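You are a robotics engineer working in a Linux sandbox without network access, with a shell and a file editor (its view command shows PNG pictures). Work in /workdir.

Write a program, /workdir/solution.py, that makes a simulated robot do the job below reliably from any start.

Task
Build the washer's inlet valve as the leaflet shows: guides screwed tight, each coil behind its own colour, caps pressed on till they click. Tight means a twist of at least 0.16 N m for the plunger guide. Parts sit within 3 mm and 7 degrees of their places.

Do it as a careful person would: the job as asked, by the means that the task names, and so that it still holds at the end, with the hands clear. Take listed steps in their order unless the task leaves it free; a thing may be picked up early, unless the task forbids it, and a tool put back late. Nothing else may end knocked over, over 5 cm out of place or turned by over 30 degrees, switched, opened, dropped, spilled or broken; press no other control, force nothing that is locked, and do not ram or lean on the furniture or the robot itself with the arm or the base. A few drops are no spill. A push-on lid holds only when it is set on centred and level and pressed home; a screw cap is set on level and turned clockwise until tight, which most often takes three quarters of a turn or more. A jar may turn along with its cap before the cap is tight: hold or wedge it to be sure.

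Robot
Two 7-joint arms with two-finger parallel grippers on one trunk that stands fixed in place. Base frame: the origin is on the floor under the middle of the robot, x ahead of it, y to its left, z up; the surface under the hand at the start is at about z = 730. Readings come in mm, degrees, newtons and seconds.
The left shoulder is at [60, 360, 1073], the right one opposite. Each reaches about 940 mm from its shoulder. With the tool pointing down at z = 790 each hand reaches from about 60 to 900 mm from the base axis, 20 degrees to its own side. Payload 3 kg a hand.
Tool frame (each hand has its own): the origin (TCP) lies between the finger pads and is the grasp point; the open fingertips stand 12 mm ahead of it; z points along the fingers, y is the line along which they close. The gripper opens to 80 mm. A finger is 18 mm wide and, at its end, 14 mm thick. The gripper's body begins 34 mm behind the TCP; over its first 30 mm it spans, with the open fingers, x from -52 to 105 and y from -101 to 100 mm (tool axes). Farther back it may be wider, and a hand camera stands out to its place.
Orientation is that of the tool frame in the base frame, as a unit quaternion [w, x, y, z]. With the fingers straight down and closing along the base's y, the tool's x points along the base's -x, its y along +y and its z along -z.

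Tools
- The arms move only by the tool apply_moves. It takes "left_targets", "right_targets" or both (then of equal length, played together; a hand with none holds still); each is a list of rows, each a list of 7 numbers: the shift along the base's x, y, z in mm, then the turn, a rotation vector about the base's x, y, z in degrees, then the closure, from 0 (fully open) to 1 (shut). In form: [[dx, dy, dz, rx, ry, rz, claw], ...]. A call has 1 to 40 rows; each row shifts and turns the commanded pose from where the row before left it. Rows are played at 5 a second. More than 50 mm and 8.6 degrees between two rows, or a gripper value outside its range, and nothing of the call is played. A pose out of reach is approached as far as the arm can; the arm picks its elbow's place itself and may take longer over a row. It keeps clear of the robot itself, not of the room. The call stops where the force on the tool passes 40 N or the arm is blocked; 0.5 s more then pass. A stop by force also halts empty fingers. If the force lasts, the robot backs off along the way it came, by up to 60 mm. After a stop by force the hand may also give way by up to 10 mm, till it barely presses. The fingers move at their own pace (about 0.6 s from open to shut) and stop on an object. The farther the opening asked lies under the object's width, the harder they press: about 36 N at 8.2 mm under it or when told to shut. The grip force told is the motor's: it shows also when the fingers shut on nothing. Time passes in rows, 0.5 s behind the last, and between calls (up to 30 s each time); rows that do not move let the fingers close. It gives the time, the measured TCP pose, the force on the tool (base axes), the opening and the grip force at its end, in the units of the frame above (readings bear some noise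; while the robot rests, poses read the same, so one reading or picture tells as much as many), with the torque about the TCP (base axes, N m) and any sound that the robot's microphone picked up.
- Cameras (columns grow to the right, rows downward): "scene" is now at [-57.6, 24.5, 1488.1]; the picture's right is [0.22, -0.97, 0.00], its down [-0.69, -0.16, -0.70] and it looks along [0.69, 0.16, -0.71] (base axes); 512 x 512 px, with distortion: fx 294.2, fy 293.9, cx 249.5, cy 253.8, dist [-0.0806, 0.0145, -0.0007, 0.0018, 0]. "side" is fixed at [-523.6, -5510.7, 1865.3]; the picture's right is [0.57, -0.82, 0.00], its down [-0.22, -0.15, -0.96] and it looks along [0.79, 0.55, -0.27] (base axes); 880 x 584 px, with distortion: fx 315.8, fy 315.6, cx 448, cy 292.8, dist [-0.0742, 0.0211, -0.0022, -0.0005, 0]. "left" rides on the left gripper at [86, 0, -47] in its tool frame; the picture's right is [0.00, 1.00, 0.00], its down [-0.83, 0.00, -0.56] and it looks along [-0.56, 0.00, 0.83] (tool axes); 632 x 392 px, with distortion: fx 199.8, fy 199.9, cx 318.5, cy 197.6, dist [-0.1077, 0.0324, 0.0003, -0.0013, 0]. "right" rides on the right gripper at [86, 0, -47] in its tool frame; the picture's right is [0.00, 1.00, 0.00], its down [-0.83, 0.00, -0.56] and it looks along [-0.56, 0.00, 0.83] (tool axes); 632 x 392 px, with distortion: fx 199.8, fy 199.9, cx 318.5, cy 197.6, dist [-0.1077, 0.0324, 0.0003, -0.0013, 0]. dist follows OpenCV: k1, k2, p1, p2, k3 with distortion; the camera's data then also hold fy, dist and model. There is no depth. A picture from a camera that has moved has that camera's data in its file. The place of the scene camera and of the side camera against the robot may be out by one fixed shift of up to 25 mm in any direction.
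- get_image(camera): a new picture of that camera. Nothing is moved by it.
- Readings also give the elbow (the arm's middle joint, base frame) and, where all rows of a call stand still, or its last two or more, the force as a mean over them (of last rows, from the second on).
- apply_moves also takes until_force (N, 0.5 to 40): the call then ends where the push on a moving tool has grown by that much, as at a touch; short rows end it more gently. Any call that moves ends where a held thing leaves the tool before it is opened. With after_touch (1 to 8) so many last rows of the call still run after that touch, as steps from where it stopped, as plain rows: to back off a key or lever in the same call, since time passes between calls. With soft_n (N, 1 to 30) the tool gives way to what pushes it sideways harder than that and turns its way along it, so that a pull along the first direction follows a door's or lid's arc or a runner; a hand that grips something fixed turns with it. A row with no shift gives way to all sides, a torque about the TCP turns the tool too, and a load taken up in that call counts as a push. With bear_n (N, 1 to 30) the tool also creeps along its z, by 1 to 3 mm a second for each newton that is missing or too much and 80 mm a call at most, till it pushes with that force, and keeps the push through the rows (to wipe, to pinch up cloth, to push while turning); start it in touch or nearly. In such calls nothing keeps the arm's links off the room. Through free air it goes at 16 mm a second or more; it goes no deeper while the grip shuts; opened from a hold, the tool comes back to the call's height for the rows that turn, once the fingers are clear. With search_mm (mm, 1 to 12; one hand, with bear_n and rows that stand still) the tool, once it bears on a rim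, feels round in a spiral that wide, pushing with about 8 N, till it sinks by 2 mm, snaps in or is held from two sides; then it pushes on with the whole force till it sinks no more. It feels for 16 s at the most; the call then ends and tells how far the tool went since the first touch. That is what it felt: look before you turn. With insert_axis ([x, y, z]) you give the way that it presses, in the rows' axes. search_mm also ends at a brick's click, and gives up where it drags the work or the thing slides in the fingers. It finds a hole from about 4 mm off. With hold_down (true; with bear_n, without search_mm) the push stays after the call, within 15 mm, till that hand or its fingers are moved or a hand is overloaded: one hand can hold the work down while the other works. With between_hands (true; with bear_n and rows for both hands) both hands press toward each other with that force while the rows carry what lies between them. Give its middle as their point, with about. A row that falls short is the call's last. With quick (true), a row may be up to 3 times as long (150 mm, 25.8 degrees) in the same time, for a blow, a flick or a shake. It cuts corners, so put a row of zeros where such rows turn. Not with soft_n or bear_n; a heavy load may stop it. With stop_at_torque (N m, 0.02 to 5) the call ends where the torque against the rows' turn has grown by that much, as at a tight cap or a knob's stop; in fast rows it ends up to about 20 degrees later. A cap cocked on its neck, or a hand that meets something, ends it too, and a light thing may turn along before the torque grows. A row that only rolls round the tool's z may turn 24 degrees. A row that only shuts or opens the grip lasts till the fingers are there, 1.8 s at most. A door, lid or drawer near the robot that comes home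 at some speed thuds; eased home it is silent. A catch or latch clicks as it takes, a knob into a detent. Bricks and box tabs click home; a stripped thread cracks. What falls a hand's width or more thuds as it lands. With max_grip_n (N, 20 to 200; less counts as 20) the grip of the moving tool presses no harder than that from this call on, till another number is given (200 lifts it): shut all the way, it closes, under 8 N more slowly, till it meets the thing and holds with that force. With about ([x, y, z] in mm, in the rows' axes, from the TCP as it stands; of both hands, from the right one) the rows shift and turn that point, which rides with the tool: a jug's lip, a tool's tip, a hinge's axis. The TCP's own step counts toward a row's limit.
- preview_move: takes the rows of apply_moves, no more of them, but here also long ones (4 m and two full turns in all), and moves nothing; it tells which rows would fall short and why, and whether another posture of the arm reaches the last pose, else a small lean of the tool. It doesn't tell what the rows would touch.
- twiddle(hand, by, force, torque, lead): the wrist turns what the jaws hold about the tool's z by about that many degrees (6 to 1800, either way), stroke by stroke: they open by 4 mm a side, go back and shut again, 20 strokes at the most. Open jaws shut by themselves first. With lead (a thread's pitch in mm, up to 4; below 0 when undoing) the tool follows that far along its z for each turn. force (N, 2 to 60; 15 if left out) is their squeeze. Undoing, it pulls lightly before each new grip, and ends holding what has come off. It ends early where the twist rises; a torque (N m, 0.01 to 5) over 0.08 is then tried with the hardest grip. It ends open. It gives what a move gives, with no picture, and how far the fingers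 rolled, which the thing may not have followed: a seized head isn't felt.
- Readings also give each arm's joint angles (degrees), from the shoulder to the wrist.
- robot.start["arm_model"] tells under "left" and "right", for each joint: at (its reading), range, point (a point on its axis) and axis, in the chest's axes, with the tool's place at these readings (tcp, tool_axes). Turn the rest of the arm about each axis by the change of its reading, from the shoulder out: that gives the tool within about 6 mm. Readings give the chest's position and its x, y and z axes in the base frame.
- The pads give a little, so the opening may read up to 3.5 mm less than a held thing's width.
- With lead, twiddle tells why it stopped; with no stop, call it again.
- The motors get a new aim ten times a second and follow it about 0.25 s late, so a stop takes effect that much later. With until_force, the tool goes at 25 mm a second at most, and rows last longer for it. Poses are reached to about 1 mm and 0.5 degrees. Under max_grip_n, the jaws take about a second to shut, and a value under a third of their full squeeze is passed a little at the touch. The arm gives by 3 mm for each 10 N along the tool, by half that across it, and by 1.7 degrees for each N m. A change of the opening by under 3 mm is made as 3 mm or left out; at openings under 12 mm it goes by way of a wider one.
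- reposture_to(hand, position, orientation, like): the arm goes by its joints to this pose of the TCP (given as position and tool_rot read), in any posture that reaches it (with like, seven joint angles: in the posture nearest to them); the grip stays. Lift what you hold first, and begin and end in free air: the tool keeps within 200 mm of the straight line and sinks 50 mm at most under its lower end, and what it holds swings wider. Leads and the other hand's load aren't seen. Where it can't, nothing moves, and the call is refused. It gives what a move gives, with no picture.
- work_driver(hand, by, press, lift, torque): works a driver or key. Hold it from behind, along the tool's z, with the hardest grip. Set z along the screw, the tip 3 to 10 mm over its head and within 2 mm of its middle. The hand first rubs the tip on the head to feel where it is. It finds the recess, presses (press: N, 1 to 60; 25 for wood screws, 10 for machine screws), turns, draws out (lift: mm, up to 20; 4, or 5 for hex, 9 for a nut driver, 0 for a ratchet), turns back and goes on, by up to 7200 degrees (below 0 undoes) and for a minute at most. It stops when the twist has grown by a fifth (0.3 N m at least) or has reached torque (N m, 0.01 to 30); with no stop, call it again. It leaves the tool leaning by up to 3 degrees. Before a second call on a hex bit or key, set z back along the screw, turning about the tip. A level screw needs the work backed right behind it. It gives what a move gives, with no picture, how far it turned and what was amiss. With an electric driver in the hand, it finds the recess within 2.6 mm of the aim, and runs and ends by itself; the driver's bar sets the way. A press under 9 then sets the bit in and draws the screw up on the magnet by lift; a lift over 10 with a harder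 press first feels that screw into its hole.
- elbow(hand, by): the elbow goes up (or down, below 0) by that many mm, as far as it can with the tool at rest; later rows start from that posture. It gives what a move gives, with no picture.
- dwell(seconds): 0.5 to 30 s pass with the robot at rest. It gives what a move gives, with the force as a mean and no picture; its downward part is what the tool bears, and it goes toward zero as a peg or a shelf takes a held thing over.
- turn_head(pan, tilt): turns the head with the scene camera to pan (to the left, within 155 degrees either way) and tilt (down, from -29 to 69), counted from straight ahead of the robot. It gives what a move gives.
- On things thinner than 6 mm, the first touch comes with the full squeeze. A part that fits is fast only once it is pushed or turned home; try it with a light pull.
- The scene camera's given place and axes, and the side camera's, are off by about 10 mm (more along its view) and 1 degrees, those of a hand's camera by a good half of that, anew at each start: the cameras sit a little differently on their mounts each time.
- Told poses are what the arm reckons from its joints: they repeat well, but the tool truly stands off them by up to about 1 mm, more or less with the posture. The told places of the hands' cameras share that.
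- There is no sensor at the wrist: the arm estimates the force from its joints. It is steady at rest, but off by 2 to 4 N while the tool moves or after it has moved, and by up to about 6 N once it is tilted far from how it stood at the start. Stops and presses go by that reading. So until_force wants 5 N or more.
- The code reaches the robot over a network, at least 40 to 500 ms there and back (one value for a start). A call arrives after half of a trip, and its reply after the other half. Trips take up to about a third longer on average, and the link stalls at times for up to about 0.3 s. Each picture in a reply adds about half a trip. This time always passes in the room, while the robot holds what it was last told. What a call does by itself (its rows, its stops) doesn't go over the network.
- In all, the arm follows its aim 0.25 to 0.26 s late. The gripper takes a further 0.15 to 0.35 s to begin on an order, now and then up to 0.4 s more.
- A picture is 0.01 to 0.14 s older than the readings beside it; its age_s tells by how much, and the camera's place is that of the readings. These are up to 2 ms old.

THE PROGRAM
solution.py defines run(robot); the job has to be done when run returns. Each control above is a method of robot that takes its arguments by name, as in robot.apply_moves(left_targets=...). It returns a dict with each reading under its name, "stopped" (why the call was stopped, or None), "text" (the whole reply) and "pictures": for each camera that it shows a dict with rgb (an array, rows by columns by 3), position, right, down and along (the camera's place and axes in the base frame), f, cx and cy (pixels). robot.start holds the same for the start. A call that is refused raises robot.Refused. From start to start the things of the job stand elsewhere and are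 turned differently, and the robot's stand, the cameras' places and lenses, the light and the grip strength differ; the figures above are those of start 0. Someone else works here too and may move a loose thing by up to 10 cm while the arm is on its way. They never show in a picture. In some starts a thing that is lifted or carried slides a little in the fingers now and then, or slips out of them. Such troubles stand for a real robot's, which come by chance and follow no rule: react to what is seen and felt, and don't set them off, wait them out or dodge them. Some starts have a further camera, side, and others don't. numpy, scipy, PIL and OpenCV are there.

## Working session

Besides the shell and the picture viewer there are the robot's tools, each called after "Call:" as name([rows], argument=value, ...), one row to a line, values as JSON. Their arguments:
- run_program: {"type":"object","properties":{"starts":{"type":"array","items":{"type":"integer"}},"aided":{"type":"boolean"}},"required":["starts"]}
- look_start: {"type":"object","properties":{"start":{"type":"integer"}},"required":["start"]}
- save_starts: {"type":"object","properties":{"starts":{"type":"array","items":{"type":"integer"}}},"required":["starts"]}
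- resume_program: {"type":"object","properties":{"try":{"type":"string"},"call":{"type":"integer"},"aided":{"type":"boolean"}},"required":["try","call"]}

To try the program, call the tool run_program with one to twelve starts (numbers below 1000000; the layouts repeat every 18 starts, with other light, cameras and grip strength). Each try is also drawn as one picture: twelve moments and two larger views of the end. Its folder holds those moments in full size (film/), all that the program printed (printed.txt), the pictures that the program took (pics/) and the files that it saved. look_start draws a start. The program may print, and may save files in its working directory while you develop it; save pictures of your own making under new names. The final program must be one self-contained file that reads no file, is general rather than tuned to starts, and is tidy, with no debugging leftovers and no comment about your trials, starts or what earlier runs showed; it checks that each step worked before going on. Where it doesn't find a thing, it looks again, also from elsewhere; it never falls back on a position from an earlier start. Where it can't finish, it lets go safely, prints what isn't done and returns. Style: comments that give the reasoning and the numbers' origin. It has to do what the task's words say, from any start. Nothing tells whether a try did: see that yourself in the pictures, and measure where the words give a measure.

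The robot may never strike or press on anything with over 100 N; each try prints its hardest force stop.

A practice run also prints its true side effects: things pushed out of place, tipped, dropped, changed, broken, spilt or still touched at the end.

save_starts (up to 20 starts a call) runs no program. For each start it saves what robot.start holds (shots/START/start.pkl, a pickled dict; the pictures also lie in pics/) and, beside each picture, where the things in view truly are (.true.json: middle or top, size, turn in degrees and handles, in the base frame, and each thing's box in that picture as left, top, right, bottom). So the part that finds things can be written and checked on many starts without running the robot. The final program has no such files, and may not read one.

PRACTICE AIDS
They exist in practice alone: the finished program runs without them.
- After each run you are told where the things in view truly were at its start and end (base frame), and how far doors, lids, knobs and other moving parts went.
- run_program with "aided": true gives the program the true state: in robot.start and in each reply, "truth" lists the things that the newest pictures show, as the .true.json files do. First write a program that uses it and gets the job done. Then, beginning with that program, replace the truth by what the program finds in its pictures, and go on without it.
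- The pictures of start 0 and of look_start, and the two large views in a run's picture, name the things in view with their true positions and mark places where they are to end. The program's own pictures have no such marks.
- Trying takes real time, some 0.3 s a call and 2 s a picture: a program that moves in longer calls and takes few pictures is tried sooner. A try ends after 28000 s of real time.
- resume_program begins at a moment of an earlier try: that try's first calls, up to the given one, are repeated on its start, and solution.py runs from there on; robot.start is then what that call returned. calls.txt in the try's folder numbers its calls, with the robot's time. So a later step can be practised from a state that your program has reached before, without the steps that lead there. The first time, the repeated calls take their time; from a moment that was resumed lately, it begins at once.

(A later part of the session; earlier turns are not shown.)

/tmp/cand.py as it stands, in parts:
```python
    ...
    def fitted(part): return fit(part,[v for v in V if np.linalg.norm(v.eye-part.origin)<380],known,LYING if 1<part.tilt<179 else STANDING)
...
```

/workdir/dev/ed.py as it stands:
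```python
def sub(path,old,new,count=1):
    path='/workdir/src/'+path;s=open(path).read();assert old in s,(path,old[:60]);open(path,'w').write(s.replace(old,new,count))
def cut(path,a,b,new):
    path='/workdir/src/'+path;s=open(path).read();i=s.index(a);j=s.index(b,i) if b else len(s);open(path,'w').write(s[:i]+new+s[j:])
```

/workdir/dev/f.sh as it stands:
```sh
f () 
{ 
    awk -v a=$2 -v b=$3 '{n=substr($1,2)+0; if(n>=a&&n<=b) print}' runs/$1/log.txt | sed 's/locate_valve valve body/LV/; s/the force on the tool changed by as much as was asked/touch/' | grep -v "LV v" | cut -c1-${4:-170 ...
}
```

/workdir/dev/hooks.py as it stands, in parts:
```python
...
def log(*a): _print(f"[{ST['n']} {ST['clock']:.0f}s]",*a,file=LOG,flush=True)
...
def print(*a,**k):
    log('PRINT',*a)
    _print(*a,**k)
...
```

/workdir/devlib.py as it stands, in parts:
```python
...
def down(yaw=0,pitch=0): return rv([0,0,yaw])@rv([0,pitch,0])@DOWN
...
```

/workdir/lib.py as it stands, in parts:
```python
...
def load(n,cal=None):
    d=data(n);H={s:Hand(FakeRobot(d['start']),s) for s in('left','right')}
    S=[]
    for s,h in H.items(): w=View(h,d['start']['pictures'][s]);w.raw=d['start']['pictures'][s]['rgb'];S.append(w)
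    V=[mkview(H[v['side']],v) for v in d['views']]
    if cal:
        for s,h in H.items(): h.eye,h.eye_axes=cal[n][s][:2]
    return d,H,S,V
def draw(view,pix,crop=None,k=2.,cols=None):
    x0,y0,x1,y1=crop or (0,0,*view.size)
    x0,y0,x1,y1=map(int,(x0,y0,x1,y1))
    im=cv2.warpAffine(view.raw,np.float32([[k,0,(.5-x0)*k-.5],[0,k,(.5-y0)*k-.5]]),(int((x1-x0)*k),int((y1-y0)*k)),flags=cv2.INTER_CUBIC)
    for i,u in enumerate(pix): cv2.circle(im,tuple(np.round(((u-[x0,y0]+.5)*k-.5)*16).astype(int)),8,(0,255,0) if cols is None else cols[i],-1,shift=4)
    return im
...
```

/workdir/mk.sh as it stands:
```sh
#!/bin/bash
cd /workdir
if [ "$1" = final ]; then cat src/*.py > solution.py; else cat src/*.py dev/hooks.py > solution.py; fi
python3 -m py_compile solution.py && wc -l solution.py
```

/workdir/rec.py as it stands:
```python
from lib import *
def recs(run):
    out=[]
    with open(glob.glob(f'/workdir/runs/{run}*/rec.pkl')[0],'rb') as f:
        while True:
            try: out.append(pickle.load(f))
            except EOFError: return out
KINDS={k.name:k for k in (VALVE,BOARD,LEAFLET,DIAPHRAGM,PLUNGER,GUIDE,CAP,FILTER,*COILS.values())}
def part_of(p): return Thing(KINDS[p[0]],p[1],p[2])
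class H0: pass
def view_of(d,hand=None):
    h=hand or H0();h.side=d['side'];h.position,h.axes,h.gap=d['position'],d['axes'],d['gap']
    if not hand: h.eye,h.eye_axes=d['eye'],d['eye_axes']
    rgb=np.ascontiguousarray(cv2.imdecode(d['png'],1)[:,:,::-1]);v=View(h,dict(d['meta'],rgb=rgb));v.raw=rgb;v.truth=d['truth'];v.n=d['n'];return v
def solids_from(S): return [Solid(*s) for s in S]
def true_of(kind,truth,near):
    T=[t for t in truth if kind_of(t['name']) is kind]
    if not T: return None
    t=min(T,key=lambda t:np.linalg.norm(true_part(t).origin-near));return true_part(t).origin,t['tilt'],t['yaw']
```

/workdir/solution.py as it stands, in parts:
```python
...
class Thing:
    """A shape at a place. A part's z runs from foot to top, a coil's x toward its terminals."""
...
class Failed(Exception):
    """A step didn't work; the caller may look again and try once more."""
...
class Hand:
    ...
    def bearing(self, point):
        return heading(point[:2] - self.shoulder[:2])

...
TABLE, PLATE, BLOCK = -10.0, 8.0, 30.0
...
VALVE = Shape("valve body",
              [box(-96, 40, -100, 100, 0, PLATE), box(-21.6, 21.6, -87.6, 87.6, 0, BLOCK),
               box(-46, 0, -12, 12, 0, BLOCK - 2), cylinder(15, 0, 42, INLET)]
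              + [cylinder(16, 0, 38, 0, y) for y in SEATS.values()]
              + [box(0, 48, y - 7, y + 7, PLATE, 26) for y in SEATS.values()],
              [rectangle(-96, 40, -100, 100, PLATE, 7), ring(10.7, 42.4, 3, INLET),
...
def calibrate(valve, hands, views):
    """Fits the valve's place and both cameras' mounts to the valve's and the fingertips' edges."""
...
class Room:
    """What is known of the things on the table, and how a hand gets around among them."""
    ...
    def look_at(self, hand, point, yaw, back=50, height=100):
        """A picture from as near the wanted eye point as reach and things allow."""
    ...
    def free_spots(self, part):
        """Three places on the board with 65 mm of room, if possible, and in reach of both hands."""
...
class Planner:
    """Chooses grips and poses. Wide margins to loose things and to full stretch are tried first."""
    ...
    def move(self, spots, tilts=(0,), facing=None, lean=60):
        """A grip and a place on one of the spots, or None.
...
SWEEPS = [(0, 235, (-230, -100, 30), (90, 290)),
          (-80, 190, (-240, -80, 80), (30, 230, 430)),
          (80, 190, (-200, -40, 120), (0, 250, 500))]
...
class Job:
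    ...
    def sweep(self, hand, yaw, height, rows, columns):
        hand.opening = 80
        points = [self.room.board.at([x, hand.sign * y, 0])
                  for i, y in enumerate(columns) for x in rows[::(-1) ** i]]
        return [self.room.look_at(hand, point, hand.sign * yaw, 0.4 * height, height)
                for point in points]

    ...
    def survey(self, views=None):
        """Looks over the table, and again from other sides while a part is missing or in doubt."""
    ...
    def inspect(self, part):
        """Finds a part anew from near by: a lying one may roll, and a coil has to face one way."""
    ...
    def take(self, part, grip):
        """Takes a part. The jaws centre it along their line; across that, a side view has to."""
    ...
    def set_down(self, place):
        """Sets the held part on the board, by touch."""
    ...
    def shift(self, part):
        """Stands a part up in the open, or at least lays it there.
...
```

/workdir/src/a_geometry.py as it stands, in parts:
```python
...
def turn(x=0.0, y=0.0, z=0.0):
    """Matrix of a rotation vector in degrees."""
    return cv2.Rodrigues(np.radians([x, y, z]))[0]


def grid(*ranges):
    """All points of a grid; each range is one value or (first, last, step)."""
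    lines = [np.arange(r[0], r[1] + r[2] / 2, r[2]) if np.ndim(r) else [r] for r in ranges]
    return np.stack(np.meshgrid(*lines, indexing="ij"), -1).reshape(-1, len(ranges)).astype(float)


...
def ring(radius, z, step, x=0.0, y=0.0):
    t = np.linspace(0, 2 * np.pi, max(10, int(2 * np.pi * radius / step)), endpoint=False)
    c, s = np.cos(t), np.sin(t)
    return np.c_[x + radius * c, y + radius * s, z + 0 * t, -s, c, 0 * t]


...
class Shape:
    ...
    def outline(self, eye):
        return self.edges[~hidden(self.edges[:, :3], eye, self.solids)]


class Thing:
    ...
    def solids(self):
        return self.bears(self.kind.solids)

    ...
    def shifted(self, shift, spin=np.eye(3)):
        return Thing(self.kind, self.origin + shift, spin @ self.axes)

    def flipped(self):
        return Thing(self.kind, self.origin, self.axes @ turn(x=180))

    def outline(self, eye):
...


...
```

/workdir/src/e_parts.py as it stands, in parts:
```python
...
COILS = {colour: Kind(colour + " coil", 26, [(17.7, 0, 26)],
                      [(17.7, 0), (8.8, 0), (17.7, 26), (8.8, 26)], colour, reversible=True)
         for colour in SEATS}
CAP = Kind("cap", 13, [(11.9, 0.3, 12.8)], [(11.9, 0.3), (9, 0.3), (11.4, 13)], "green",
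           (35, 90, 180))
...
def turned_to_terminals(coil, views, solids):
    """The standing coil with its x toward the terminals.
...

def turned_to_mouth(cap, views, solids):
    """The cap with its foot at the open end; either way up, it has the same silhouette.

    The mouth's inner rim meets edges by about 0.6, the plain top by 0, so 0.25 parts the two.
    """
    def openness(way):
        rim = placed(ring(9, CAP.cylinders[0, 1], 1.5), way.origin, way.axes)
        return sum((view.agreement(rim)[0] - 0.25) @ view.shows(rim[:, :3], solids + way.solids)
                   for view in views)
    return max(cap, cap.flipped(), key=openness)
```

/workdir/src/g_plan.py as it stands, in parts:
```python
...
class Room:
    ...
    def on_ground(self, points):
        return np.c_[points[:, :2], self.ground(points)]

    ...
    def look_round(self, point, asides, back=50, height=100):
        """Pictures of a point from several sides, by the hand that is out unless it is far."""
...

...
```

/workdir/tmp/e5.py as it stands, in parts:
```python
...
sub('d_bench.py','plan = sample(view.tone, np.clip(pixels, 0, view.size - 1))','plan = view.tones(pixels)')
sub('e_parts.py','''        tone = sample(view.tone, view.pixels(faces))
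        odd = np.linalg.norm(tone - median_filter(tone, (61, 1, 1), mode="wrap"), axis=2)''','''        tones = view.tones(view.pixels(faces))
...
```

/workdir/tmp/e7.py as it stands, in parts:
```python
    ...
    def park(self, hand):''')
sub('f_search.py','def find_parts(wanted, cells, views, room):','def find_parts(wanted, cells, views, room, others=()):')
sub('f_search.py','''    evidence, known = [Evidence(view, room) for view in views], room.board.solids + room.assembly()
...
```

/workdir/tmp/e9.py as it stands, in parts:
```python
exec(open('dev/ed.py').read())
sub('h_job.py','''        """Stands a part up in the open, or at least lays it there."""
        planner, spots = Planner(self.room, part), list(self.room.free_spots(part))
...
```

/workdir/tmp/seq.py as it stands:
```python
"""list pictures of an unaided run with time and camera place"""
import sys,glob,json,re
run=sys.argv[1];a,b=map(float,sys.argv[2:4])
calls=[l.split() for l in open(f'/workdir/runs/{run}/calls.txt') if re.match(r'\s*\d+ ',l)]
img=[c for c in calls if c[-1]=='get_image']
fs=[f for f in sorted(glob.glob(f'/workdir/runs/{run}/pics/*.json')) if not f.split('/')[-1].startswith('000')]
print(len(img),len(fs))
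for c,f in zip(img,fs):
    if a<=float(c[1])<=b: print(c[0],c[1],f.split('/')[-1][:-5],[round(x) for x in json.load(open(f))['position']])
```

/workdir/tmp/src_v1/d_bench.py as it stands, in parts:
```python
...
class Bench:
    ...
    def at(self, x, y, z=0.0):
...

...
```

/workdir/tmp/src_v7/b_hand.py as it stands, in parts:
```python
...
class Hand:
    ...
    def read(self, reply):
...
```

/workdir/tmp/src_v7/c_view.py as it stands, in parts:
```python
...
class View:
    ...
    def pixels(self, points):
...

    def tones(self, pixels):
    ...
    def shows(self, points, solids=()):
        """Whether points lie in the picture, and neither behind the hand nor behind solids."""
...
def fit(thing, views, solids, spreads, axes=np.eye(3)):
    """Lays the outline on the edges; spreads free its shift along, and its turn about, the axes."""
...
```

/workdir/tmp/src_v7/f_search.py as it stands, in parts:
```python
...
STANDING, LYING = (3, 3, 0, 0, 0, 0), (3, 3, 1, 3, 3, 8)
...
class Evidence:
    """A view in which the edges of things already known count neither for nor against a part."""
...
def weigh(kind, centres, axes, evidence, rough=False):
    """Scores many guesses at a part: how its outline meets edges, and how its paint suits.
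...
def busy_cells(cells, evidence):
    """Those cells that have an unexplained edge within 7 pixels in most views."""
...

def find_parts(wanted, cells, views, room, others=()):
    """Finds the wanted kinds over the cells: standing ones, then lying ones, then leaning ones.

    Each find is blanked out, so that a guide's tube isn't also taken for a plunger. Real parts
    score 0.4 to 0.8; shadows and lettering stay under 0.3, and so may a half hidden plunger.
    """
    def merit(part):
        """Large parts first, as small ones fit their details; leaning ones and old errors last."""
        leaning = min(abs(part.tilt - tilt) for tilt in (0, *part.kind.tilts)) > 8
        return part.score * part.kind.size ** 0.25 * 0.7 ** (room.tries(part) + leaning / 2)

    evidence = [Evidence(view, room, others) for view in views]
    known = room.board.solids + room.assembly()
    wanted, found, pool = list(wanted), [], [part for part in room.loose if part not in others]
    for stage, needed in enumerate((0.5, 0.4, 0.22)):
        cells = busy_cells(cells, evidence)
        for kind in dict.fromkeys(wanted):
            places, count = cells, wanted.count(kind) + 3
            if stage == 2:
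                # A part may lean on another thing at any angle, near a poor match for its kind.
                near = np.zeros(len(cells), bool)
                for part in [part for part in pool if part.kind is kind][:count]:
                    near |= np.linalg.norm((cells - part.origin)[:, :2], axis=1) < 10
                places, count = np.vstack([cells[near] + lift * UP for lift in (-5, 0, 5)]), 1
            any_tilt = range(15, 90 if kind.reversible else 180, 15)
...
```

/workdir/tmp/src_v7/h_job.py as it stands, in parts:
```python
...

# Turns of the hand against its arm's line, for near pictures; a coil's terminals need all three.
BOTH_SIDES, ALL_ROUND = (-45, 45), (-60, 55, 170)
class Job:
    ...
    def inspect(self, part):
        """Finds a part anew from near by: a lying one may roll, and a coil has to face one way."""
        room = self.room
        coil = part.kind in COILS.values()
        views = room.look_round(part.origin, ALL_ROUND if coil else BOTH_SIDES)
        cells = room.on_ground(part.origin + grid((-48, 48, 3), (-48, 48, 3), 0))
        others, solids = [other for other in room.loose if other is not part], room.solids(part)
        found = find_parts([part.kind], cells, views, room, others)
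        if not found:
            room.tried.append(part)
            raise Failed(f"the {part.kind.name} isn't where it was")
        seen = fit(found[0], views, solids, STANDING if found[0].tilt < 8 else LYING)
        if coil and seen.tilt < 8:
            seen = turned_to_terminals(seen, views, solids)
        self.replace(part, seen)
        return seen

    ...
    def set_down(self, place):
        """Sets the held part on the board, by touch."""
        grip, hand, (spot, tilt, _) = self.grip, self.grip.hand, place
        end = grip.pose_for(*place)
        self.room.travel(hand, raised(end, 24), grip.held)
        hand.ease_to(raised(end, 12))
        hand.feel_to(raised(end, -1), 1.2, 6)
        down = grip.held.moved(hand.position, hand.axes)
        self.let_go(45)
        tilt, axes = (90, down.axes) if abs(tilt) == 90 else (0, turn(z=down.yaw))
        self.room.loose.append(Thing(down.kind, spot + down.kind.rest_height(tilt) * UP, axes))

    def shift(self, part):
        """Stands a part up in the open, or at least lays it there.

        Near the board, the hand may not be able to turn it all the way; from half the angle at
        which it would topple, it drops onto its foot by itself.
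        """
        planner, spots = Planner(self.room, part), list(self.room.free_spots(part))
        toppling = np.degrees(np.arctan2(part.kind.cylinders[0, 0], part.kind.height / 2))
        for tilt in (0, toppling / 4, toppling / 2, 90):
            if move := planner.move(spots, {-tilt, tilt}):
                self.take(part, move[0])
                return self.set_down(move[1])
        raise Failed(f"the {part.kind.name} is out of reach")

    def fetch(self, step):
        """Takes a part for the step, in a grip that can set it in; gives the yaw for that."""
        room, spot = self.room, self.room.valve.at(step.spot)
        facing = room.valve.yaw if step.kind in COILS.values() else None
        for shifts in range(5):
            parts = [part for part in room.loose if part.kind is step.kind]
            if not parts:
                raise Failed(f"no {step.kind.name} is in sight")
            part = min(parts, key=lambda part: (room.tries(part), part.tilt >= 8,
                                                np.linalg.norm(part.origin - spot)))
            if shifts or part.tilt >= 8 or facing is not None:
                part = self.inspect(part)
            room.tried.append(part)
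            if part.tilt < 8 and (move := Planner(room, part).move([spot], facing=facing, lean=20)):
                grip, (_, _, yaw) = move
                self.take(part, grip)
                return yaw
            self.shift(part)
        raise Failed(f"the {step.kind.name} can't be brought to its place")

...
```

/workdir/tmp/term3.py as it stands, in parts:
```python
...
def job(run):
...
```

View /workdir/tmp/mouth2.png

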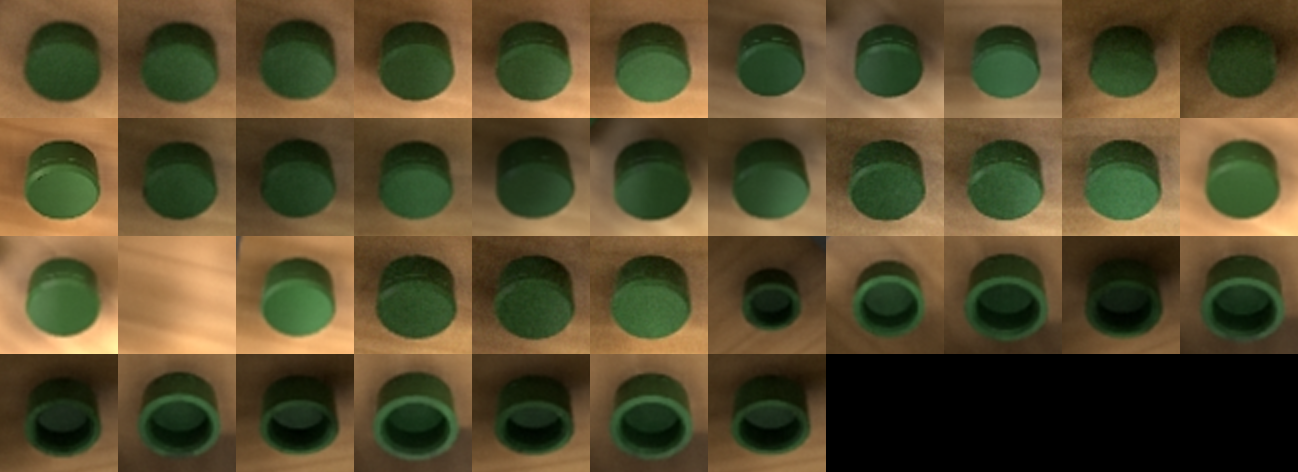

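```bash
cd /workdir && python3 - <<'EOF'
exec(open('dev/ed.py').read())
cut('e_parts.py','def turned_to_mouth',None,'''def turned_to_mouth(cap, views, solids):
    """The cap with its foot at the open end; its silhouette is the same either way up.

    The mouth is darker than the rim round it by a tone of 0.5, the plain top by under 0.1.
    """
    def openness(way):
        rim = ring(10.3, CAP.cylinders[0, 1], 1.5)[:, :3]
        rim, inside = way.at(rim), way.at(rim * [0.7, 0.7, 1])
        return sum(view.shows(rim, solids + way.solids) @ np.clip(
            view.tones(view.pixels(rim)) - view.tones(view.pixels(inside)) - 0.25, -0.3, 0.3).sum(1)
            for view in views)
    return max(cap, cap.flipped(), key=openness)
''')
sub('h_job.py','''        """Finds a part anew from near by: a lying one may roll, and a coil has to face one way."""
        room = self.room
        coil = part.kind in COILS.values()
        views = room.look_round(part.origin, ALL_ROUND if coil else BOTH_SIDES)
''','''        """Finds a part anew from near by, with the way that a coil or a cap faces."""
        room = self.room
        coil, cap = part.kind in COILS.values(), part.kind is CAP
        all_round = coil or cap and part.tilt >= 8
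        views = room.look_round(part.origin, ALL_ROUND if all_round else BOTH_SIDES)
''')
sub('h_job.py','''        seen = fit(found[0], views, solids, STANDING if found[0].tilt < 8 else LYING)
        if coil and seen.tilt < 8:
            seen = turned_to_terminals(seen, views, solids)
''','''        seen = fit(found[0], views, solids, LYING if 8 <= found[0].tilt <= 172 else STANDING)
        if coil and seen.tilt < 8:
            seen = turned_to_terminals(seen, views, solids)
        if cap:
            seen = turned_to_mouth(seen, views, solids)
''')
sub('h_job.py','''        tilt, axes = (90, down.axes) if abs(tilt) == 90 else (0, turn(z=down.yaw))
''','''        tilt, axes = (90, down.axes) if abs(tilt) >= 90 else (0, turn(z=down.yaw))
''')
sub('h_job.py','''        which it would topple, it drops onto its foot by itself.
''','''        which it would topple, it drops onto its foot by itself. One that stands on its head is
        first tipped onto its side; a cap, the squattest, falls that way from under 113 degrees.
''')
sub('h_job.py','(0, toppling / 4, toppling / 2, 90):','(0, toppling / 4, toppling / 2, 90, 102, 107):')
sub('h_job.py','''            if shifts or part.tilt >= 8 or facing is not None:
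''','''            # A lying part may have rolled, and a cap that has fallen may stand on its head.
            if shifts or part.tilt >= 8 or facing is not None or part.kind is CAP:
''')
sub('h_job.py',"a coil's terminals need all three.","small details need all three.")
EOF
sed -n '/^def calibrate/,$p' src/d_bench.py; cat > tmp/mouth3.py <<'EOF'
from pv import *
bad=0;n=0
for d in sorted(glob.glob('runs/0[23]*/rec.pkl')):
    for r in recs(d.split('/')[1]):
        if r['what']=='take' and r['part'][0]=='cap' and part_of(r['seen']).tilt<8 and len(r['views'])==2:
            V=[view_of(v) for v in r['views']];S=solids_from(r['solids']);cap=part_of(r['seen'])
            for sh in ([0,0,0],[1.5,0,0],[0,1.5,0],[-1.5,0,0],[0,-1.5,0]):
                n+=1
                if turned_to_mouth(cap.shifted(np.array(sh)),V,S).tilt>8: bad+=1;print('wrong',d,r['n'],sh)
    v=r['views'][0] if r['views'] else None
    if v and d>'runs/033': print(((np.array(v['meta']['position'])-v['position'])@v['axes']).round(1),(v['axes'].T@np.array(v['meta']['along'])).round(3))
print(bad,'of',n)
EOF
export PYTHONPATH=$PYTHONPATH:tmp:.; python3 tmp/mouth3.py; python3 tmp/seq.py 045_start312 0 100; sed -n 486,497p runs/045_start312/calls.txt
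```

```text
def calibrate(valve, hands, views):
    """Fits the valve's place and both cameras' mounts to the valve's and the fingertips' edges."""
    def frame(view, origin, axes, on_valve, x):
        origin, axes = view.local(origin, axes)
        shift, spin = (x[:3], x[3]) if on_valve else (np.zeros(3), 0)
        mount = x[4:].reshape(-1, 6)[hands.index(view.hand)]
        back = turn(*mount[3:]).T
        return back @ (origin + axes @ shift - mount[:3]), back @ axes @ turn(z=spin)

    for hand in hands:
        centre_on_pads(hand, [view for view in views if view.hand is hand][:3])
    # Seen through an uncalibrated camera, the valve may seem some 20 mm and 4 degrees off.
    valve = scan(valve, views[::2], [], (24, 24, 12), (0, 0, 4))
    for reaches in ((5, 4, 3), (2, 1.5)):
        sights = []
        for view in views:
            points = valve.at(VALVE.edges[:, :3])
            near = np.linalg.norm(points - view.eye, axis=1) < 330
            sights += [(view, VALVE.edges[near & view.shows(points, valve.solids)],
                        functools.partial(frame, view, valve.origin, valve.axes, True)),
                       (view, pad_outline(view.gap),
                        functools.partial(frame, view, view.position, view.axes, False))]
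        x = fit_edges(sights, [5, 5, 5, 2] + [3, 3, 3, 1, 1, 1] * len(hands), reaches)
        valve = valve.shifted(valve.axes @ x[:3], turn(z=x[3]))
        for hand, mount in zip(hands, x[4:].reshape(-1, 6)):
            hand.eye = hand.eye + hand.eye_axes @ mount[:3]
            hand.eye_axes = hand.eye_axes @ turn(*mount[3:])
    return valve


def find_leaflet(board, views):
    """Searches behind the board for the sheet's lower edge and its two sides."""
    edges = np.vstack([line((0, -210, 0), (0, 210, 0), 40)]
                      + [line((0, y, 0), (120, y, 0), 30) for y in (-210, 210)])
    best, leaflet = -1.0, Thing(LEAFLET, board.origin, board.axes @ turn(y=-60))
    coarse = np.arange(-30, 31, 1.5), grid((104, 330, 2), (-400, 400, 10), TABLE + 3)
    fine = np.arange(-1, 1.1, 0.5), grid((-4, 4, 1), (-30, 30, 1.5), 0)
    for spins, shifts in coarse, fine:
        base, shifts = leaflet, shifts @ turn(z=leaflet.yaw).T
        for spin in spins:
            outline = placed(edges, base.origin, turn(z=spin) @ base.axes)
            score = sum(view.agreement(outline, shifts).mean(1) for view in views)
            if score.max() > best:
                best, leaflet = score.max(), base.shifted(shifts[score.argmax()], turn(z=spin))
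    return leaflet
[ 84.9  -0.5 -47.9] [-0.56 -0.    0.83]
[ 85.2  -0.1 -47.6] [-0.56 -0.    0.83]
[ 85.1  -0.4 -48. ] [-0.56  0.    0.83]
[ 84.8  -0.3 -48. ] [-0.56  0.    0.83]
[ 84.8   0.3 -47.4] [-0.56 -0.    0.83]
[ 84.7  -0.5 -46.9] [-0.56 -0.    0.83]
[ 86.1   1.1 -47.2] [-0.56  0.    0.83]
0 of 335
245 245
3 11.6 004_left [740, 203, 945]
5 16.5 007_left [703, 88, 946]
7 19.8 009_left [456, 225, 975]
9 22.2 012_left [586, 225, 975]
11 24.7 014_left [716, 225, 975]
13 27.6 017_left [716, 425, 975]
15 30.1 019_left [586, 425, 975]
17 32.5 021_left [456, 425, 975]
20 41.0 026_right [625, 120, 946]
22 45.9 028_right [697, 18, 946]
24 50.2 031_right [457, 45, 976]
26 52.7 033_right [587, 45, 976]
28 55.0 035_right [659, 14, 976]
30 57.8 038_right [717, -156, 976]
32 60.3 040_right [587, -155, 976]
34 62.9 042_right [456, -155, 976]
39 89.1 050_left [552, 38, 852]
41 93.2 052_left [578, 148, 851]
486 1055.8 s get_image
487 1059.8 s apply_moves
488 1059.8 s get_image
489 1061.7 s apply_moves
490 1063.8 s apply_moves
491 1065.4 s apply_moves
492 1068.0 s apply_moves
493 1069.3 s apply_moves
494 1070.5 s apply_moves
495 1074.3 s apply_moves
496 1074.3 s get_image
497 1079.0 s apply_moves
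```

```bash
cd /workdir && cat > dev/x_312.py <<'EOF'
def set_up(self):
    valve=Thing(VALVE,(791.5,130,740))
    def furnish(valve):
        self.room=Room(valve,self.hands)
        for step in self.steps[:14]: self.room.fitted[step]=step.home;step.done=True
    furnish(valve);views=[];middle=valve.at([-25,0,BLOCK])
    for hand in self.hands: hand.opening=float(hand.gap)
    for hand in self.hands:
        for aside,hand.opening in ((-60,55),(60,30)):
            views.append(self.room.look_at(hand,middle,hand.bearing(middle)+aside,70,175))
        views+=self.sweep(hand,*SWEEPS[0])
    furnish(calibrate(valve,self.hands,views));log('valve',self.room.valve.origin,[h.eye for h in self.hands])
    return views
Job.set_up=set_up
_perform=Job.perform;CYCLES=[2]
def perform(job,step):
    R=job.room
    cap=lambda:job.inspect(next(p for p in R.loose if p.kind is CAP))
    def tip(part,tilts):
        for t in tilts:
            if m:=Planner(R,part).move(list(R.free_spots(part)),{t,-t}):
                R.tried.append(part);job.take(part,m[0]);job.set_down(m[1]);return
        raise Failed('no injection plan')
    while step.kind is CAP and CYCLES[0]:
        CYCLES[0]-=1
        for _ in range(5):
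            part=cap()
            if part.tilt<8: break
            R.tried.append(part);job.shift(part)
        log('INJECT tip');tip(part,(78,73));part=cap()
        log('INJECT head');tip(part,(165,158,150))
        R.loose=[];job.survey()
    _perform(job,step)
Job.perform=perform
_run2=run
def run(robot):
    robot.start.setdefault('arm_model',ARM);_run2(robot)
EOF
./mk.sh && python3 - <<'EOF'
import pickle,glob
s=pickle.load(open(sorted(glob.glob('/workdir/shots/*/start.pkl'))[0],'rb'))
open('/workdir/solution.py','a').write(f"\nfrom numpy import array\nARM={s['arm_model']!r}\n"+open('/workdir/dev/x_312.py').read())
EOF
python3 -m py_compile solution.py
```

```text
1965 solution.py
```

Call:
resume_program(try="045_start312", call=494, aided=true)

```text
start 312: the program ran to its end; ended at 1966 s after 409 calls; force stops 0; side effects: none; picture: runs/046_start312/film.png
truly, at the start (base frame, mm): diaphragm middle [622.0, 74.0, 751.0], turned -77.0 degrees; plunger middle [639.0, 183.0, 758.0], turned -149.0 degrees; red coil middle [783.0, -135.0, 753.0], turned -90.0 degrees; diaphragm middle [537.0, 134.0, 741.0], turned -99.0 degrees; plunger middle [634.0, 111.0, 758.0], turned 8.0 degrees; blue coil middle [642.0, -58.0, 753.0], turned -134.0 degrees; diaphragm middle [656.0, 474.0, 741.0], turned 97.0 degrees; plunger middle [626.0, 405.0, 758.0], turned -122.0 degrees; yellow coil middle [788.0, -50.0, 753.0], turned -90.0 degrees; inlet filter middle [839.0, -136.0, 762.0], turned -74.0 degrees; plunger guide middle [790.0, 300.0, 771.0], turned -90.0 degrees; coil cap middle [695.0, -30.0, 746.0], turned -90.0 degrees; plunger guide middle [805.0, 380.0, 771.0], turned -90.0 degrees; coil cap middle [695.0, -92.0, 746.0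], turned -90.0 degrees; plunger guide middle [690.0, 415.0, 771.0], turned -90.0 degrees; coil cap middle [695.0, -154.0, 746.0], turned -90.0 degrees
truly, at the end (base frame, mm): diaphragm middle [792.0, 194.0, 781.0], turned -59.0 degrees; plunger middle [792.0, 194.0, 799.0], turned -149.0 degrees; red coil middle [794.0, 194.0, 810.0], turned -91.0 degrees; diaphragm middle [791.0, 130.0, 781.0], turned -100.0 degrees; plunger middle [791.0, 130.0, 799.0], turned 6.0 degrees; blue coil middle [793.0, 130.0, 810.0], turned -90.0 degrees; diaphragm middle [791.0, 66.0, 781.0], turned 97.0 degrees; plunger middle [791.0, 66.0, 799.0], turned -138.0 degrees; yellow coil middle [794.0, 66.0, 810.0], turned -91.0 degrees; inlet filter middle [734.0, 130.0, 776.0], turned -75.0 degrees; plunger guide middle [792.0, 194.0, 801.0], turned -90.0 degrees; coil cap middle [792.0, 194.0, 830.0], turned -75.0 degrees; plunger guide middle [791.0, 130.0, 801.0], turned -105.0 degrees; coil cap middle [791.0, 130.0, 830.0], turned -91.0 degrees; plunger guide middle [791.0, 66.0, 801.0], turned -105.0 degrees; coil cap middle [791.0, 66.0, 830.0], turned 0.0 degrees
cap at the yellow seat: the jaws didn't close on the cap
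cap at the yellow seat: the jaws didn't close on the cap
The valve is built.
```

```bash
cd /workdir; . dev/f.sh; f 046_start312 0 999 190 | grep -v "gauge\|stroke\|preview"
```

```text
[33 1126s] valve [791.3 129.5 740.5] [array([ 83.7,  -2.9, -49.6]), array([ 90.3,   3.4, -47.8])]
[33 1126s] search 2 fitted 14 views 16 1s valve [791.3 129.5 740.8] -0.49 leaflet [154.2  55.5  -7. ] 1.5
[37 1142s]   inspect cap moved [0.5 0.8 0. ] err [1.  0.3 1. ] tilt 180/180 head -90/-126
[37 1142s] plan cap [ -19.1 -129.4    6.5] 1s None
[37 1142s] plan cap [ -19.1 -129.4    6.5] 1s None
[37 1142s] plan cap [ -19.1 -129.4    6.5] 1s None
[37 1142s] plan cap [ -19.1 -129.4    6.5] 4s None
[39 1142s] plan cap [ -19.1 -129.4    6.5] 1s right [ 45. -33.] -> [150.  45.] lv -12 c 9.5 skew 0 play 14
[43 1160s]   take cap v2 sc 0.85 moved [-0.4  0.   0.7] 0.0 err [0.6 0.3 1.7] tilt 180/180 head -90/-126
[57 1194s]   inspect cap moved [-4.2  0.3  0.4] err [-0.4  0.3  0.9] tilt 89/90 head -29/-124
[57 1194s] plan cap [ -69.2 -164.8   12.3] 0s None
[57 1194s] plan cap [ -69.2 -164.8   12.3] 1s None
[57 1194s] plan cap [ -69.2 -164.8   12.3] 1s None
[59 1194s] plan cap [ -69.2 -164.8   12.3] 1s right [-29.1 -27. ] -> [120.  -26.4] lv -6 c 12.5 skew 0 play 14
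[63 1207s]   take cap v2 sc 0.65 moved [0.  0.2 0.5] 0.0 err [-0.3  0.5  1.4] tilt 89/90 head -29/-124
[77 1242s]   inspect cap moved [-1.6 -1.7  0.7] err [ 0.2 -0.5  1.1] tilt 89/90 head 120/28
[77 1242s] plan cap [ -76.6 -166.7   12.6] 1s None
[77 1242s] plan cap [ -76.6 -166.7   12.6] 1s None
[77 1242s] plan cap [ -76.6 -166.7   12.6] 2s None
[79 1242s] plan cap [ -76.6 -166.7   12.6] 0s right [-59.6   0. ] -> [120.   -0.6] lv -1 c 12.5 skew 0 play 14
[83 1257s]   take cap v2 sc 0.60 moved [-0.   0.2  0.5] 0.0 err [ 0.2 -0.3  1.6] tilt 89/90 head 120/28
[97 1291s]   inspect cap moved [-4.1 -1.9  0.9] err [-0.3  0.3  1.3] tilt 90/90 head -61/-151
[97 1291s] plan cap [ -79.  -166.9   12.8] 2s None
[103 1291s] plan cap [ -79.  -166.9   12.8] 1s right [118.7 -30. ] -> [150.   44.7] lv 6 c 12.5 skew 0 play 14
[107 1306s]   take cap v2 sc 0.68 moved [-0.1 -0.2 -0.4] 0.0 err [-0.4  0.1  0.9] tilt 90/90 head -61/-151
[119 1333s]   inspect cap moved [-2.7 -0.5  7.1] err [-2.9  1.6  8.2] tilt 17/0 head 160/178
[121 1333s] plan cap [ -77.7 -165.5   13.6] 1s right [-20.2  -9. ] -> [0.  8.1] lv 9 c 9.5 skew 0 play 14
[125 1341s]   take cap v2 sc 0.29 moved [-0.9  0.3 -0.5] 0.0 err [-3.9  1.9  7.7] tilt 17/0 head 160/178
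[128 1347s] PRINT cap at the yellow seat: the jaws didn't close on the cap
[132 1358s]    r repos {'hand': 'right', 'position': [560.0, -570.0, 950.0], 'orientation': [0, 0, 1, 0], 'like': [-20, 10, -2, 125, 1, 45, -23]} z 949.9 gap 9.9 F [0.2, -0.2, 0.6] M [-0.09,
[167 1423s] search 2 fitted 14 views 12 1s valve [791.3 129.2 740.6] -0.47 leaflet [154.1  58.5  -7. ] 2.5
[171 1435s]   inspect cap moved [-0.2  0.7  0. ] err [0.4 0.2 1. ] tilt 0/0 head -90/-178
[171 1435s] INJECT tip
[171 1435s] plan cap [ -73.3 -167.9    6.5] 11s None
[174 1435s] plan cap [ -73.3 -167.9    6.5] 2s right [150.  48.] -> [ 90. -25.] lv 9 c 8.5 skew 0 play 14
[178 1456s]   take cap v2 sc 0.69 moved [-0.8  0.2  0.3] 0.0 err [-0.3  0.4  1.3] tilt 0/0 head -90/-178
[190 1482s]   inspect cap moved [  1.6 -24.3   0. ] err [0.3 0.8 1. ] tilt 180/180 head -90/-124
[190 1482s] INJECT head
[192 1482s] plan cap [ -73.2 -199.3    6.5] 1s right [30. -9.] -> [120.   6.] lv 9 c 10.5 skew 0 play 14
[196 1493s]   take cap v2 sc 0.81 moved [-0.7 -0.1  0.9] 0.0 err [-0.4  0.7  2. ] tilt 180/180 head -90/-124
[230 1552s] search 2 fitted 14 views 12 1s valve [791.3 129.3 740.5] -0.48 leaflet [154.2  55.5  -7. ] 1.5
[234 1564s]   inspect cap moved [0.3 1.2 0. ] err [ 1.  -0.2  1. ] tilt 180/180 head -90/-35
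[234 1564s] plan cap [ -82.5 -195.5    6.5] 1s None
[234 1564s] plan cap [ -82.5 -195.5    6.5] 1s None
[234 1564s] plan cap [ -82.5 -195.5    6.5] 1s None
[234 1564s] plan cap [ -82.5 -195.5    6.5] 16s None
[236 1564s] plan cap [ -82.5 -195.5    6.5] 2s right [ 30. -33.] -> [120.  45.] lv -12 c 9.5 skew 0 play 14
[240 1596s]   take cap v2 sc 0.84 moved [-0.4 -0.1  0.6] 0.0 err [ 0.6 -0.3  1.7] tilt 180/180 head -90/-35
[254 1629s]   inspect cap moved [0.3 3.8 0.8] err [0.9 0.1 1.3] tilt 89/90 head -63/29
[254 1629s] plan cap [ -84.7 -191.2   12.7] 3s None
[259 1629s] plan cap [ -84.7 -191.2   12.7] 1s right [117.5 -27. ] -> [120.  47.] lv 6 c 12.0 skew 0 play 14
[263 1644s]   take cap v2 sc 0.65 moved [-0.5 -0.1 -0.3] 0.0 err [ 0.4 -0.   1. ] tilt 89/90 head -63/29
[275 1670s]   inspect cap moved [-2.1  2.2  6.8] err [-2.5  0.5  7.8] tilt 31/0 head 157/0
[277 1670s] plan cap [ -87.1 -192.8   13.3] 1s right [-23.5 -15. ] -> [ 0.  16.3] lv 9 c 10.0 skew 0 play 14
[281 1678s]   take cap v2 sc 0.30 moved [-1.2  1.2 -1.5] 0.0 err [-3.7  1.7  6.4] tilt 31/0 head 157/0
[284 1684s] PRINT cap at the yellow seat: the jaws didn't close on the cap
[322 1757s] search 2 fitted 14 views 12 1s valve [791.3 129.6 740.5] -0.4 leaflet [154.2  57.   -7. ] 1.5
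[327 1776s]   inspect cap moved [-0.2  0.5  0. ] err [-0.   0.3  1. ] tilt 0/0 head -90/0
[329 1785s]    r repos {'hand': 'right', 'position': [560.0, -570.0, 950.0], 'orientation': [0, 0, 1, 0], 'like': [-20, 10, -2, 125, 1, 45, -23]} z 950.3 gap 80.1 F [-1.8, -0.8, 1.6] M [0.0,
[331 1785s] plan cap [ -82.6 -193.     6.5] 1s left [-30.  -6.] -> [-30.  -6.] lv 6 c 11.0 skew 0 play 14
[335 1796s]   take cap v2 sc 0.75 moved [ 0.  -0.7  0.4] 0.0 err [-0.  -0.4  1.4] tilt 0/0 head -90/0
[340 1804s]   check_hold_true_[_0.5_-0.1__0.8] cap v1 sc 0.44 moved [0.  0.  0.9] 0.0 err [ 0.4 -0.1  1.7] tilt 0/0 head -90/0
[343 1813s]    l apply {'until_force': 28} z 838.2 gap 23.1 F [-3.8, 4.0, 3.2] M [-0.46, 0.01, -0.01] STOP  19 touch ['heard: snap']
[350 1823s] plan filter [  50.8 -265.7   22. ] 1s right [ 15. -18.] -> [ 15. -18.] lv 22 c 13.0 skew 0 play 14
[354 1832s]   take filter v2 sc 0.69 moved [-0.3  1.  -0.2] 0.0 err [0.4 0.3 0.3] tilt 0/0 head -90/-74
[359 1842s]   check_hold_true_[_0.2_-0.9__1._] filter v1 sc 0.63 moved [0.  0.  0.4] 0.0 err [-0.3  0.9  1.4] tilt 0/0 head -90/-74
[363 1856s]    r apply {'until_force': 28} z 798.5 gap 11.9 F [-2.6, -0.8, 3.9] M [0.17, -0.33, 0.16] STOP  21 touch 
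[372 1878s]    l apply {'until_force': 15} z 811.1 gap 0.0 F [0.6, 2.7, -2.3] M [-0.5, -0.18, 0.06] STOP  13 touch 
[384 1897s]   terminals -1 err [ 0.7 -0.7  1.6] tilt 0/0 head -91/-91
[392 1917s]   terminals 0 err [ 0.7 -0.8  1.9] tilt 0/0 head -90/-90
[400 1936s]   terminals -1 err [-0.1 -0.7  1.9] tilt 0/0 head -91/-91
[409 1966s] PRINT The valve is built.
[409 1966s] end
```

```bash
cd /workdir && cat > tmp/insp2.py <<'EOF'
from rec import *
Rr=recs('046_start312');S=[r for r in Rr if r['what']=='search'][0]
H=[H0(),H0()]
R=Room(part_of(S['valve']),H);R.board=part_of(S['board']);R.leaflet=part_of(S['leaflet']);R.fitted={i:part_of(p) for i,p in enumerate(S['fitted'])}
T=[]
for r in Rr:
    if r['what']=='inspect':
        part=part_of(r['part']);V=[view_of(v) for v in r['views']];R.loose=[part]
        cells=R.on_ground(part.origin+grid((-48,48,3),(-48,48,3),0))
        f=find_parts([CAP],cells,V,R,[])[0]
        tr=[[(t['centre'],t['tilt']) for t in v.truth if 'cap' in t['name'] and t['centre'][2]<800] for v in V]
        ev=[Evidence(v,R) for v in V];up=fit(Thing(CAP,[*tr[-1][0][0][:2],R.board.origin[2]+6.5]),V,[],STANDING)
        print(r['n'],'found',f.origin.round(1),round(f.tilt),round(f.score,2),'upright score',weigh(CAP,up.origin[None],up.axis[None],ev).round(2),tr)
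        if r['n'] in (119,275,171):
            for v in V:
                c=v.pixels(up.origin);T.append(draw(v,v.pixels(f.outline(v.eye)[:,:3]),(c[0]-50,c[1]-50,c[0]+50,c[1]+50),3.)[:295,:295])
while len(T)%3: T.append(T[0]*0)
cv2.imwrite('tmp/insp2.png',np.vstack([np.hstack(T[i:i+3]) for i in range(0,len(T),3)])[:,:,::-1])
EOF
export PYTHONPATH=$PYTHONPATH:tmp:.; python3 tmp/insp2.py
```

```text
37 found [771.    0.2 747. ] 0 0.74 upright score [0.74] [[([770.0, 0.0, 746.0], 180)], [([770.0, 0.0, 746.0], 180)]]
57 found [720.7 -34.6 752.8] 90 0.45 upright score [0.12] [[([721.0, -35.0, 752.0], 90)], [([721.0, -35.0, 752.0], 90)], [([721.0, -35.0, 752.0], 90)]]
77 found [713.2 -36.7 752.7] 90 0.51 upright score [0.12] [[([713.0, -36.0, 752.0], 90)], [([713.0, -36.0, 752.0], 90)], [([713.0, -36.0, 752.0], 90)]]
97 found [710.2 -37.1 752.9] 90 0.46 upright score [0.15] [[([711.0, -37.0, 752.0], 90)], [([711.0, -37.0, 752.0], 90)], [([711.0, -37.0, 752.0], 90)]]
119 found [712.1 -35.4 754.3] 16 0.48 upright score [0.67] [[([715.0, -37.0, 746.0], 0)], [([715.0, -37.0, 746.0], 0)]]
171 found [715.8 -38.  747. ] 0 0.65 upright score [0.66] [[([716.0, -38.0, 746.0], 0)], [([716.0, -38.0, 746.0], 0)]]
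190 found [716.8 -68.7 747. ] 0 0.51 upright score [0.54] [[([716.0, -70.0, 746.0], 180)], [([716.0, -70.0, 746.0], 180)]]
234 found [707.  -65.3 747. ] 0 0.6 upright score [0.63] [[([706.0, -65.0, 746.0], 180)], [([706.0, -65.0, 746.0], 180)]]
254 found [704.8 -61.  753.2] 91 0.42 upright score [0.12] [[([704.0, -61.0, 752.0], 90)], [([704.0, -61.0, 752.0], 90)], [([704.0, -61.0, 752.0], 90)]]
275 found [702.5 -62.5 753.6] 31 0.42 upright score [0.67] [[([705.0, -63.0, 746.0], 0)], [([705.0, -63.0, 746.0], 0)]]
327 found [706.6 -62.8 747. ] 0 0.67 upright score [0.67] [[([707.0, -63.0, 746.0], 0)], [([707.0, -63.0, 746.0], 0)]]
```

View /workdir/tmp/insp2.png

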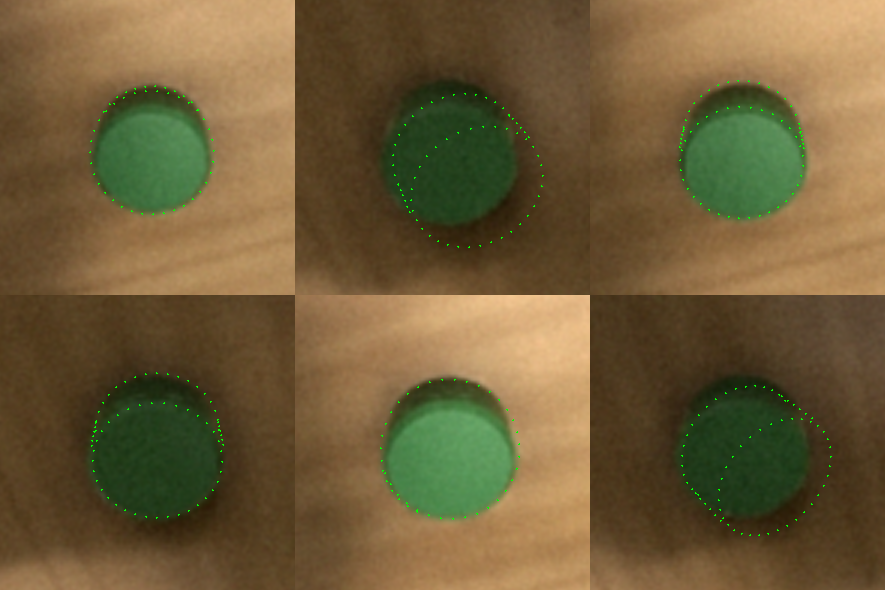

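```bash
cd /workdir && python3 - <<'EOF'
exec(open('dev/ed.py').read())
sub('f_search.py','''    for stage, needed in enumerate((0.5, 0.4, 0.22)):
        cells = busy_cells(cells, evidence)
''','''    # Only a wide search needs thinning out; from near by, a part's middle is far from its edges.
    wide = len(cells) > 2000
    for stage, needed in enumerate((0.5, 0.4, 0.22)):
        cells = busy_cells(cells, evidence) if wide else cells
''')
EOF
cat > tmp/insp3.py <<'EOF'
from rec import *
import multiprocessing as mp
src=open('tmp/src_v7/f_search.py').read();ns=dict(globals());exec(src[src.index('def find_parts'):],ns);old=ns['find_parts']
def one(run):
    cv2.setNumThreads(1);out=[];S=None
    for r in recs(run):
        if r['what']=='search': S=r
        if r['what']=='inspect' and S and r['views']:
            R=Room(part_of(S['valve']),[H0(),H0()]);R.board=part_of(S['board']);R.leaflet=part_of(S['leaflet'])
            part=part_of(r['part']);V=[view_of(v) for v in r['views']];sol=solids_from(r['solids'])
            others=[p for p in map(part_of,S['loose']) if np.linalg.norm(p.origin-part.origin)>8 and any(np.linalg.norm(s.centre-p.solids[0].centre)<2 for s in sol)]
            cells=R.on_ground(part.origin+grid((-48,48,3),(-48,48,3),0));res=[]
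            tr=true_of(part.kind,[t for v in V for t in v.truth],part.origin)
            if not tr: continue
            for fn in (old,find_parts):
                R.loose=others+[part_of(r['part'])];t=time.process_time();f=fn([part.kind],cells,V,R,others);t=time.process_time()-t
                if f:
                    f=fit(f[0],V,[],LYING if 8<=f[0].tilt<=172 else STANDING);res.append((np.linalg.norm(f.origin-tr[0]),f.tilt,t))
                else: res.append((99,0,t))
            out.append((run,r['n'],part.kind.name,tr[1],res))
    return out
runs=[d.split('/')[1] for d in sorted(glob.glob('runs/0[34]*/rec.pkl'))]
with mp.Pool(4) as P: A=sum(P.map(one,runs,1),[])
print(len(A),'inspections; over 4 mm off: old',sum(a[4][0][0]>4 for a in A),'new',sum(a[4][1][0]>4 for a in A),'max s',max(a[4][1][2] for a in A))
for a in A:
    (e0,t0,_),(e1,t1,_)=a[4]
    if abs(e0-e1)>1 or abs(t0-t1)>8 or e1>4: print(*a[:4],f'old {e0:.1f} {t0:.0f} new {e1:.1f} {t1:.0f}')
EOF
export PYTHONPATH=$PYTHONPATH:tmp:.; nproc; time timeout 560 python3 tmp/insp3.py
```

```text
2
104 inspections; over 4 mm off: old 4 new 2 max s 1.6284070610000008
031_start87 289 diaphragm 0 old 99.0 0 new 99.0 0
031_start87 802 diaphragm 0 old 99.0 0 new 99.0 0
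046_start312 119 cap 0 old 8.8 17 new 1.3 0
046_start312 275 cap 0 old 8.3 31 new 1.1 0
real	0m42.343s
user	1m15.042s
sys	0m4.002s
```

```bash
cd /workdir && ./mk.sh final && echo "long lines: $(awk 'length>100' solution.py | wc -l)" && cp solution.py tmp/final_3.py && diff tmp/final_2.py tmp/final_3.py; grep -n "open(\|truth\|pickle" solution.py
```

```text
1830 solution.py
long lines: 0
184a185,187
>     def flipped(self):
>         return Thing(self.kind, self.origin, self.axes @ turn(x=180))
> 
808a812,825
> def turned_to_mouth(cap, views, solids):
>     """The cap with its foot at the open end; its silhouette is the same either way up.
> 
>     The mouth is darker than the rim round it by a tone of 0.5, the plain top by under 0.1.
>     """
>     def openness(way):
>         rim = ring(10.3, CAP.cylinders[0, 1], 1.5)[:, :3]
>         rim, inside = way.at(rim), way.at(rim * [0.7, 0.7, 1])
>         return sum(view.shows(rim, solids + way.solids) @ np.clip(
>             view.tones(view.pixels(rim)) - view.tones(view.pixels(inside)) - 0.25, -0.3, 0.3).sum(1)
>             for view in views)
>     return max(cap, cap.flipped(), key=openness)
> 
> 
965a983,984
>     # Only a wide search needs thinning out; from near by, a part's middle is far from its edges.
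>     wide = len(cells) > 2000
967c986
<         cells = busy_cells(cells, evidence)
---
>         cells = busy_cells(cells, evidence) if wide else cells
1187,1188c1206
<     flipped = Thing(part.kind, part.origin, part.axes @ turn(x=180))
<     for way_up in (part, flipped) if part.kind.reversible else (part,):
---
>     for way_up in (part, part.flipped()) if part.kind.reversible else (part,):
1243c1261
<                 pose = raised(grip.pose_for(spot, tilt, yaw), 2 * (abs(tilt) == 90))
---
>                 pose = raised(grip.pose_for(spot, tilt, yaw), 2 * (abs(tilt) >= 90))
1285c1303
<     if abs(tilt) == 90:
---
>     if abs(tilt) >= 90:
1331c1349
< # Turns of the hand against its arm's line, for near pictures; a coil's terminals need all three.
---
> # Turns of the hand against its arm's line, for near pictures; small details need all three.
1416c1434
<         """Finds a part anew from near by: a lying one may roll, and a coil has to face one way."""
---
>         """Finds a part anew from near by, with the way that a coil or a cap faces."""
1418,1419c1436,1438
<         coil = part.kind in COILS.values()
<         views = room.look_round(part.origin, ALL_ROUND if coil else BOTH_SIDES)
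---
>         coil, cap = part.kind in COILS.values(), part.kind is CAP
>         all_round = coil or cap and part.tilt >= 8
>         views = room.look_round(part.origin, ALL_ROUND if all_round else BOTH_SIDES)
1426c1445
<         seen = fit(found[0], views, solids, STANDING if found[0].tilt < 8 else LYING)
---
>         seen = fit(found[0], views, solids, LYING if 8 <= found[0].tilt <= 172 else STANDING)
1428a1448,1449
>         if cap:
>             seen = turned_to_mouth(seen, views, solids)
1528c1549
<         tilt, axes = (90, down.axes) if abs(tilt) == 90 else (0, turn(z=down.yaw))
---
>         tilt, axes = (90, down.axes) if abs(tilt) >= 90 else (0, turn(z=down.yaw))
1535c1556,1557
<         which it would topple, it drops onto its foot by itself.
---
>         which it would topple, it drops onto its foot by itself. One that stands on its head is
>         first tipped onto its side; a cap, the squattest, falls that way from under 113 degrees.
1539c1561
<         for tilt in (0, toppling / 4, toppling / 2, 90):
---
>         for tilt in (0, toppling / 4, toppling / 2, 90, 102, 107):
1555c1577,1578
<             if shifts or part.tilt >= 8 or facing is not None:
---
>             # A lying part may have rolled, and a cap that has fallen may stand on its head.
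>             if shifts or part.tilt >= 8 or facing is not None or part.kind is CAP:
```

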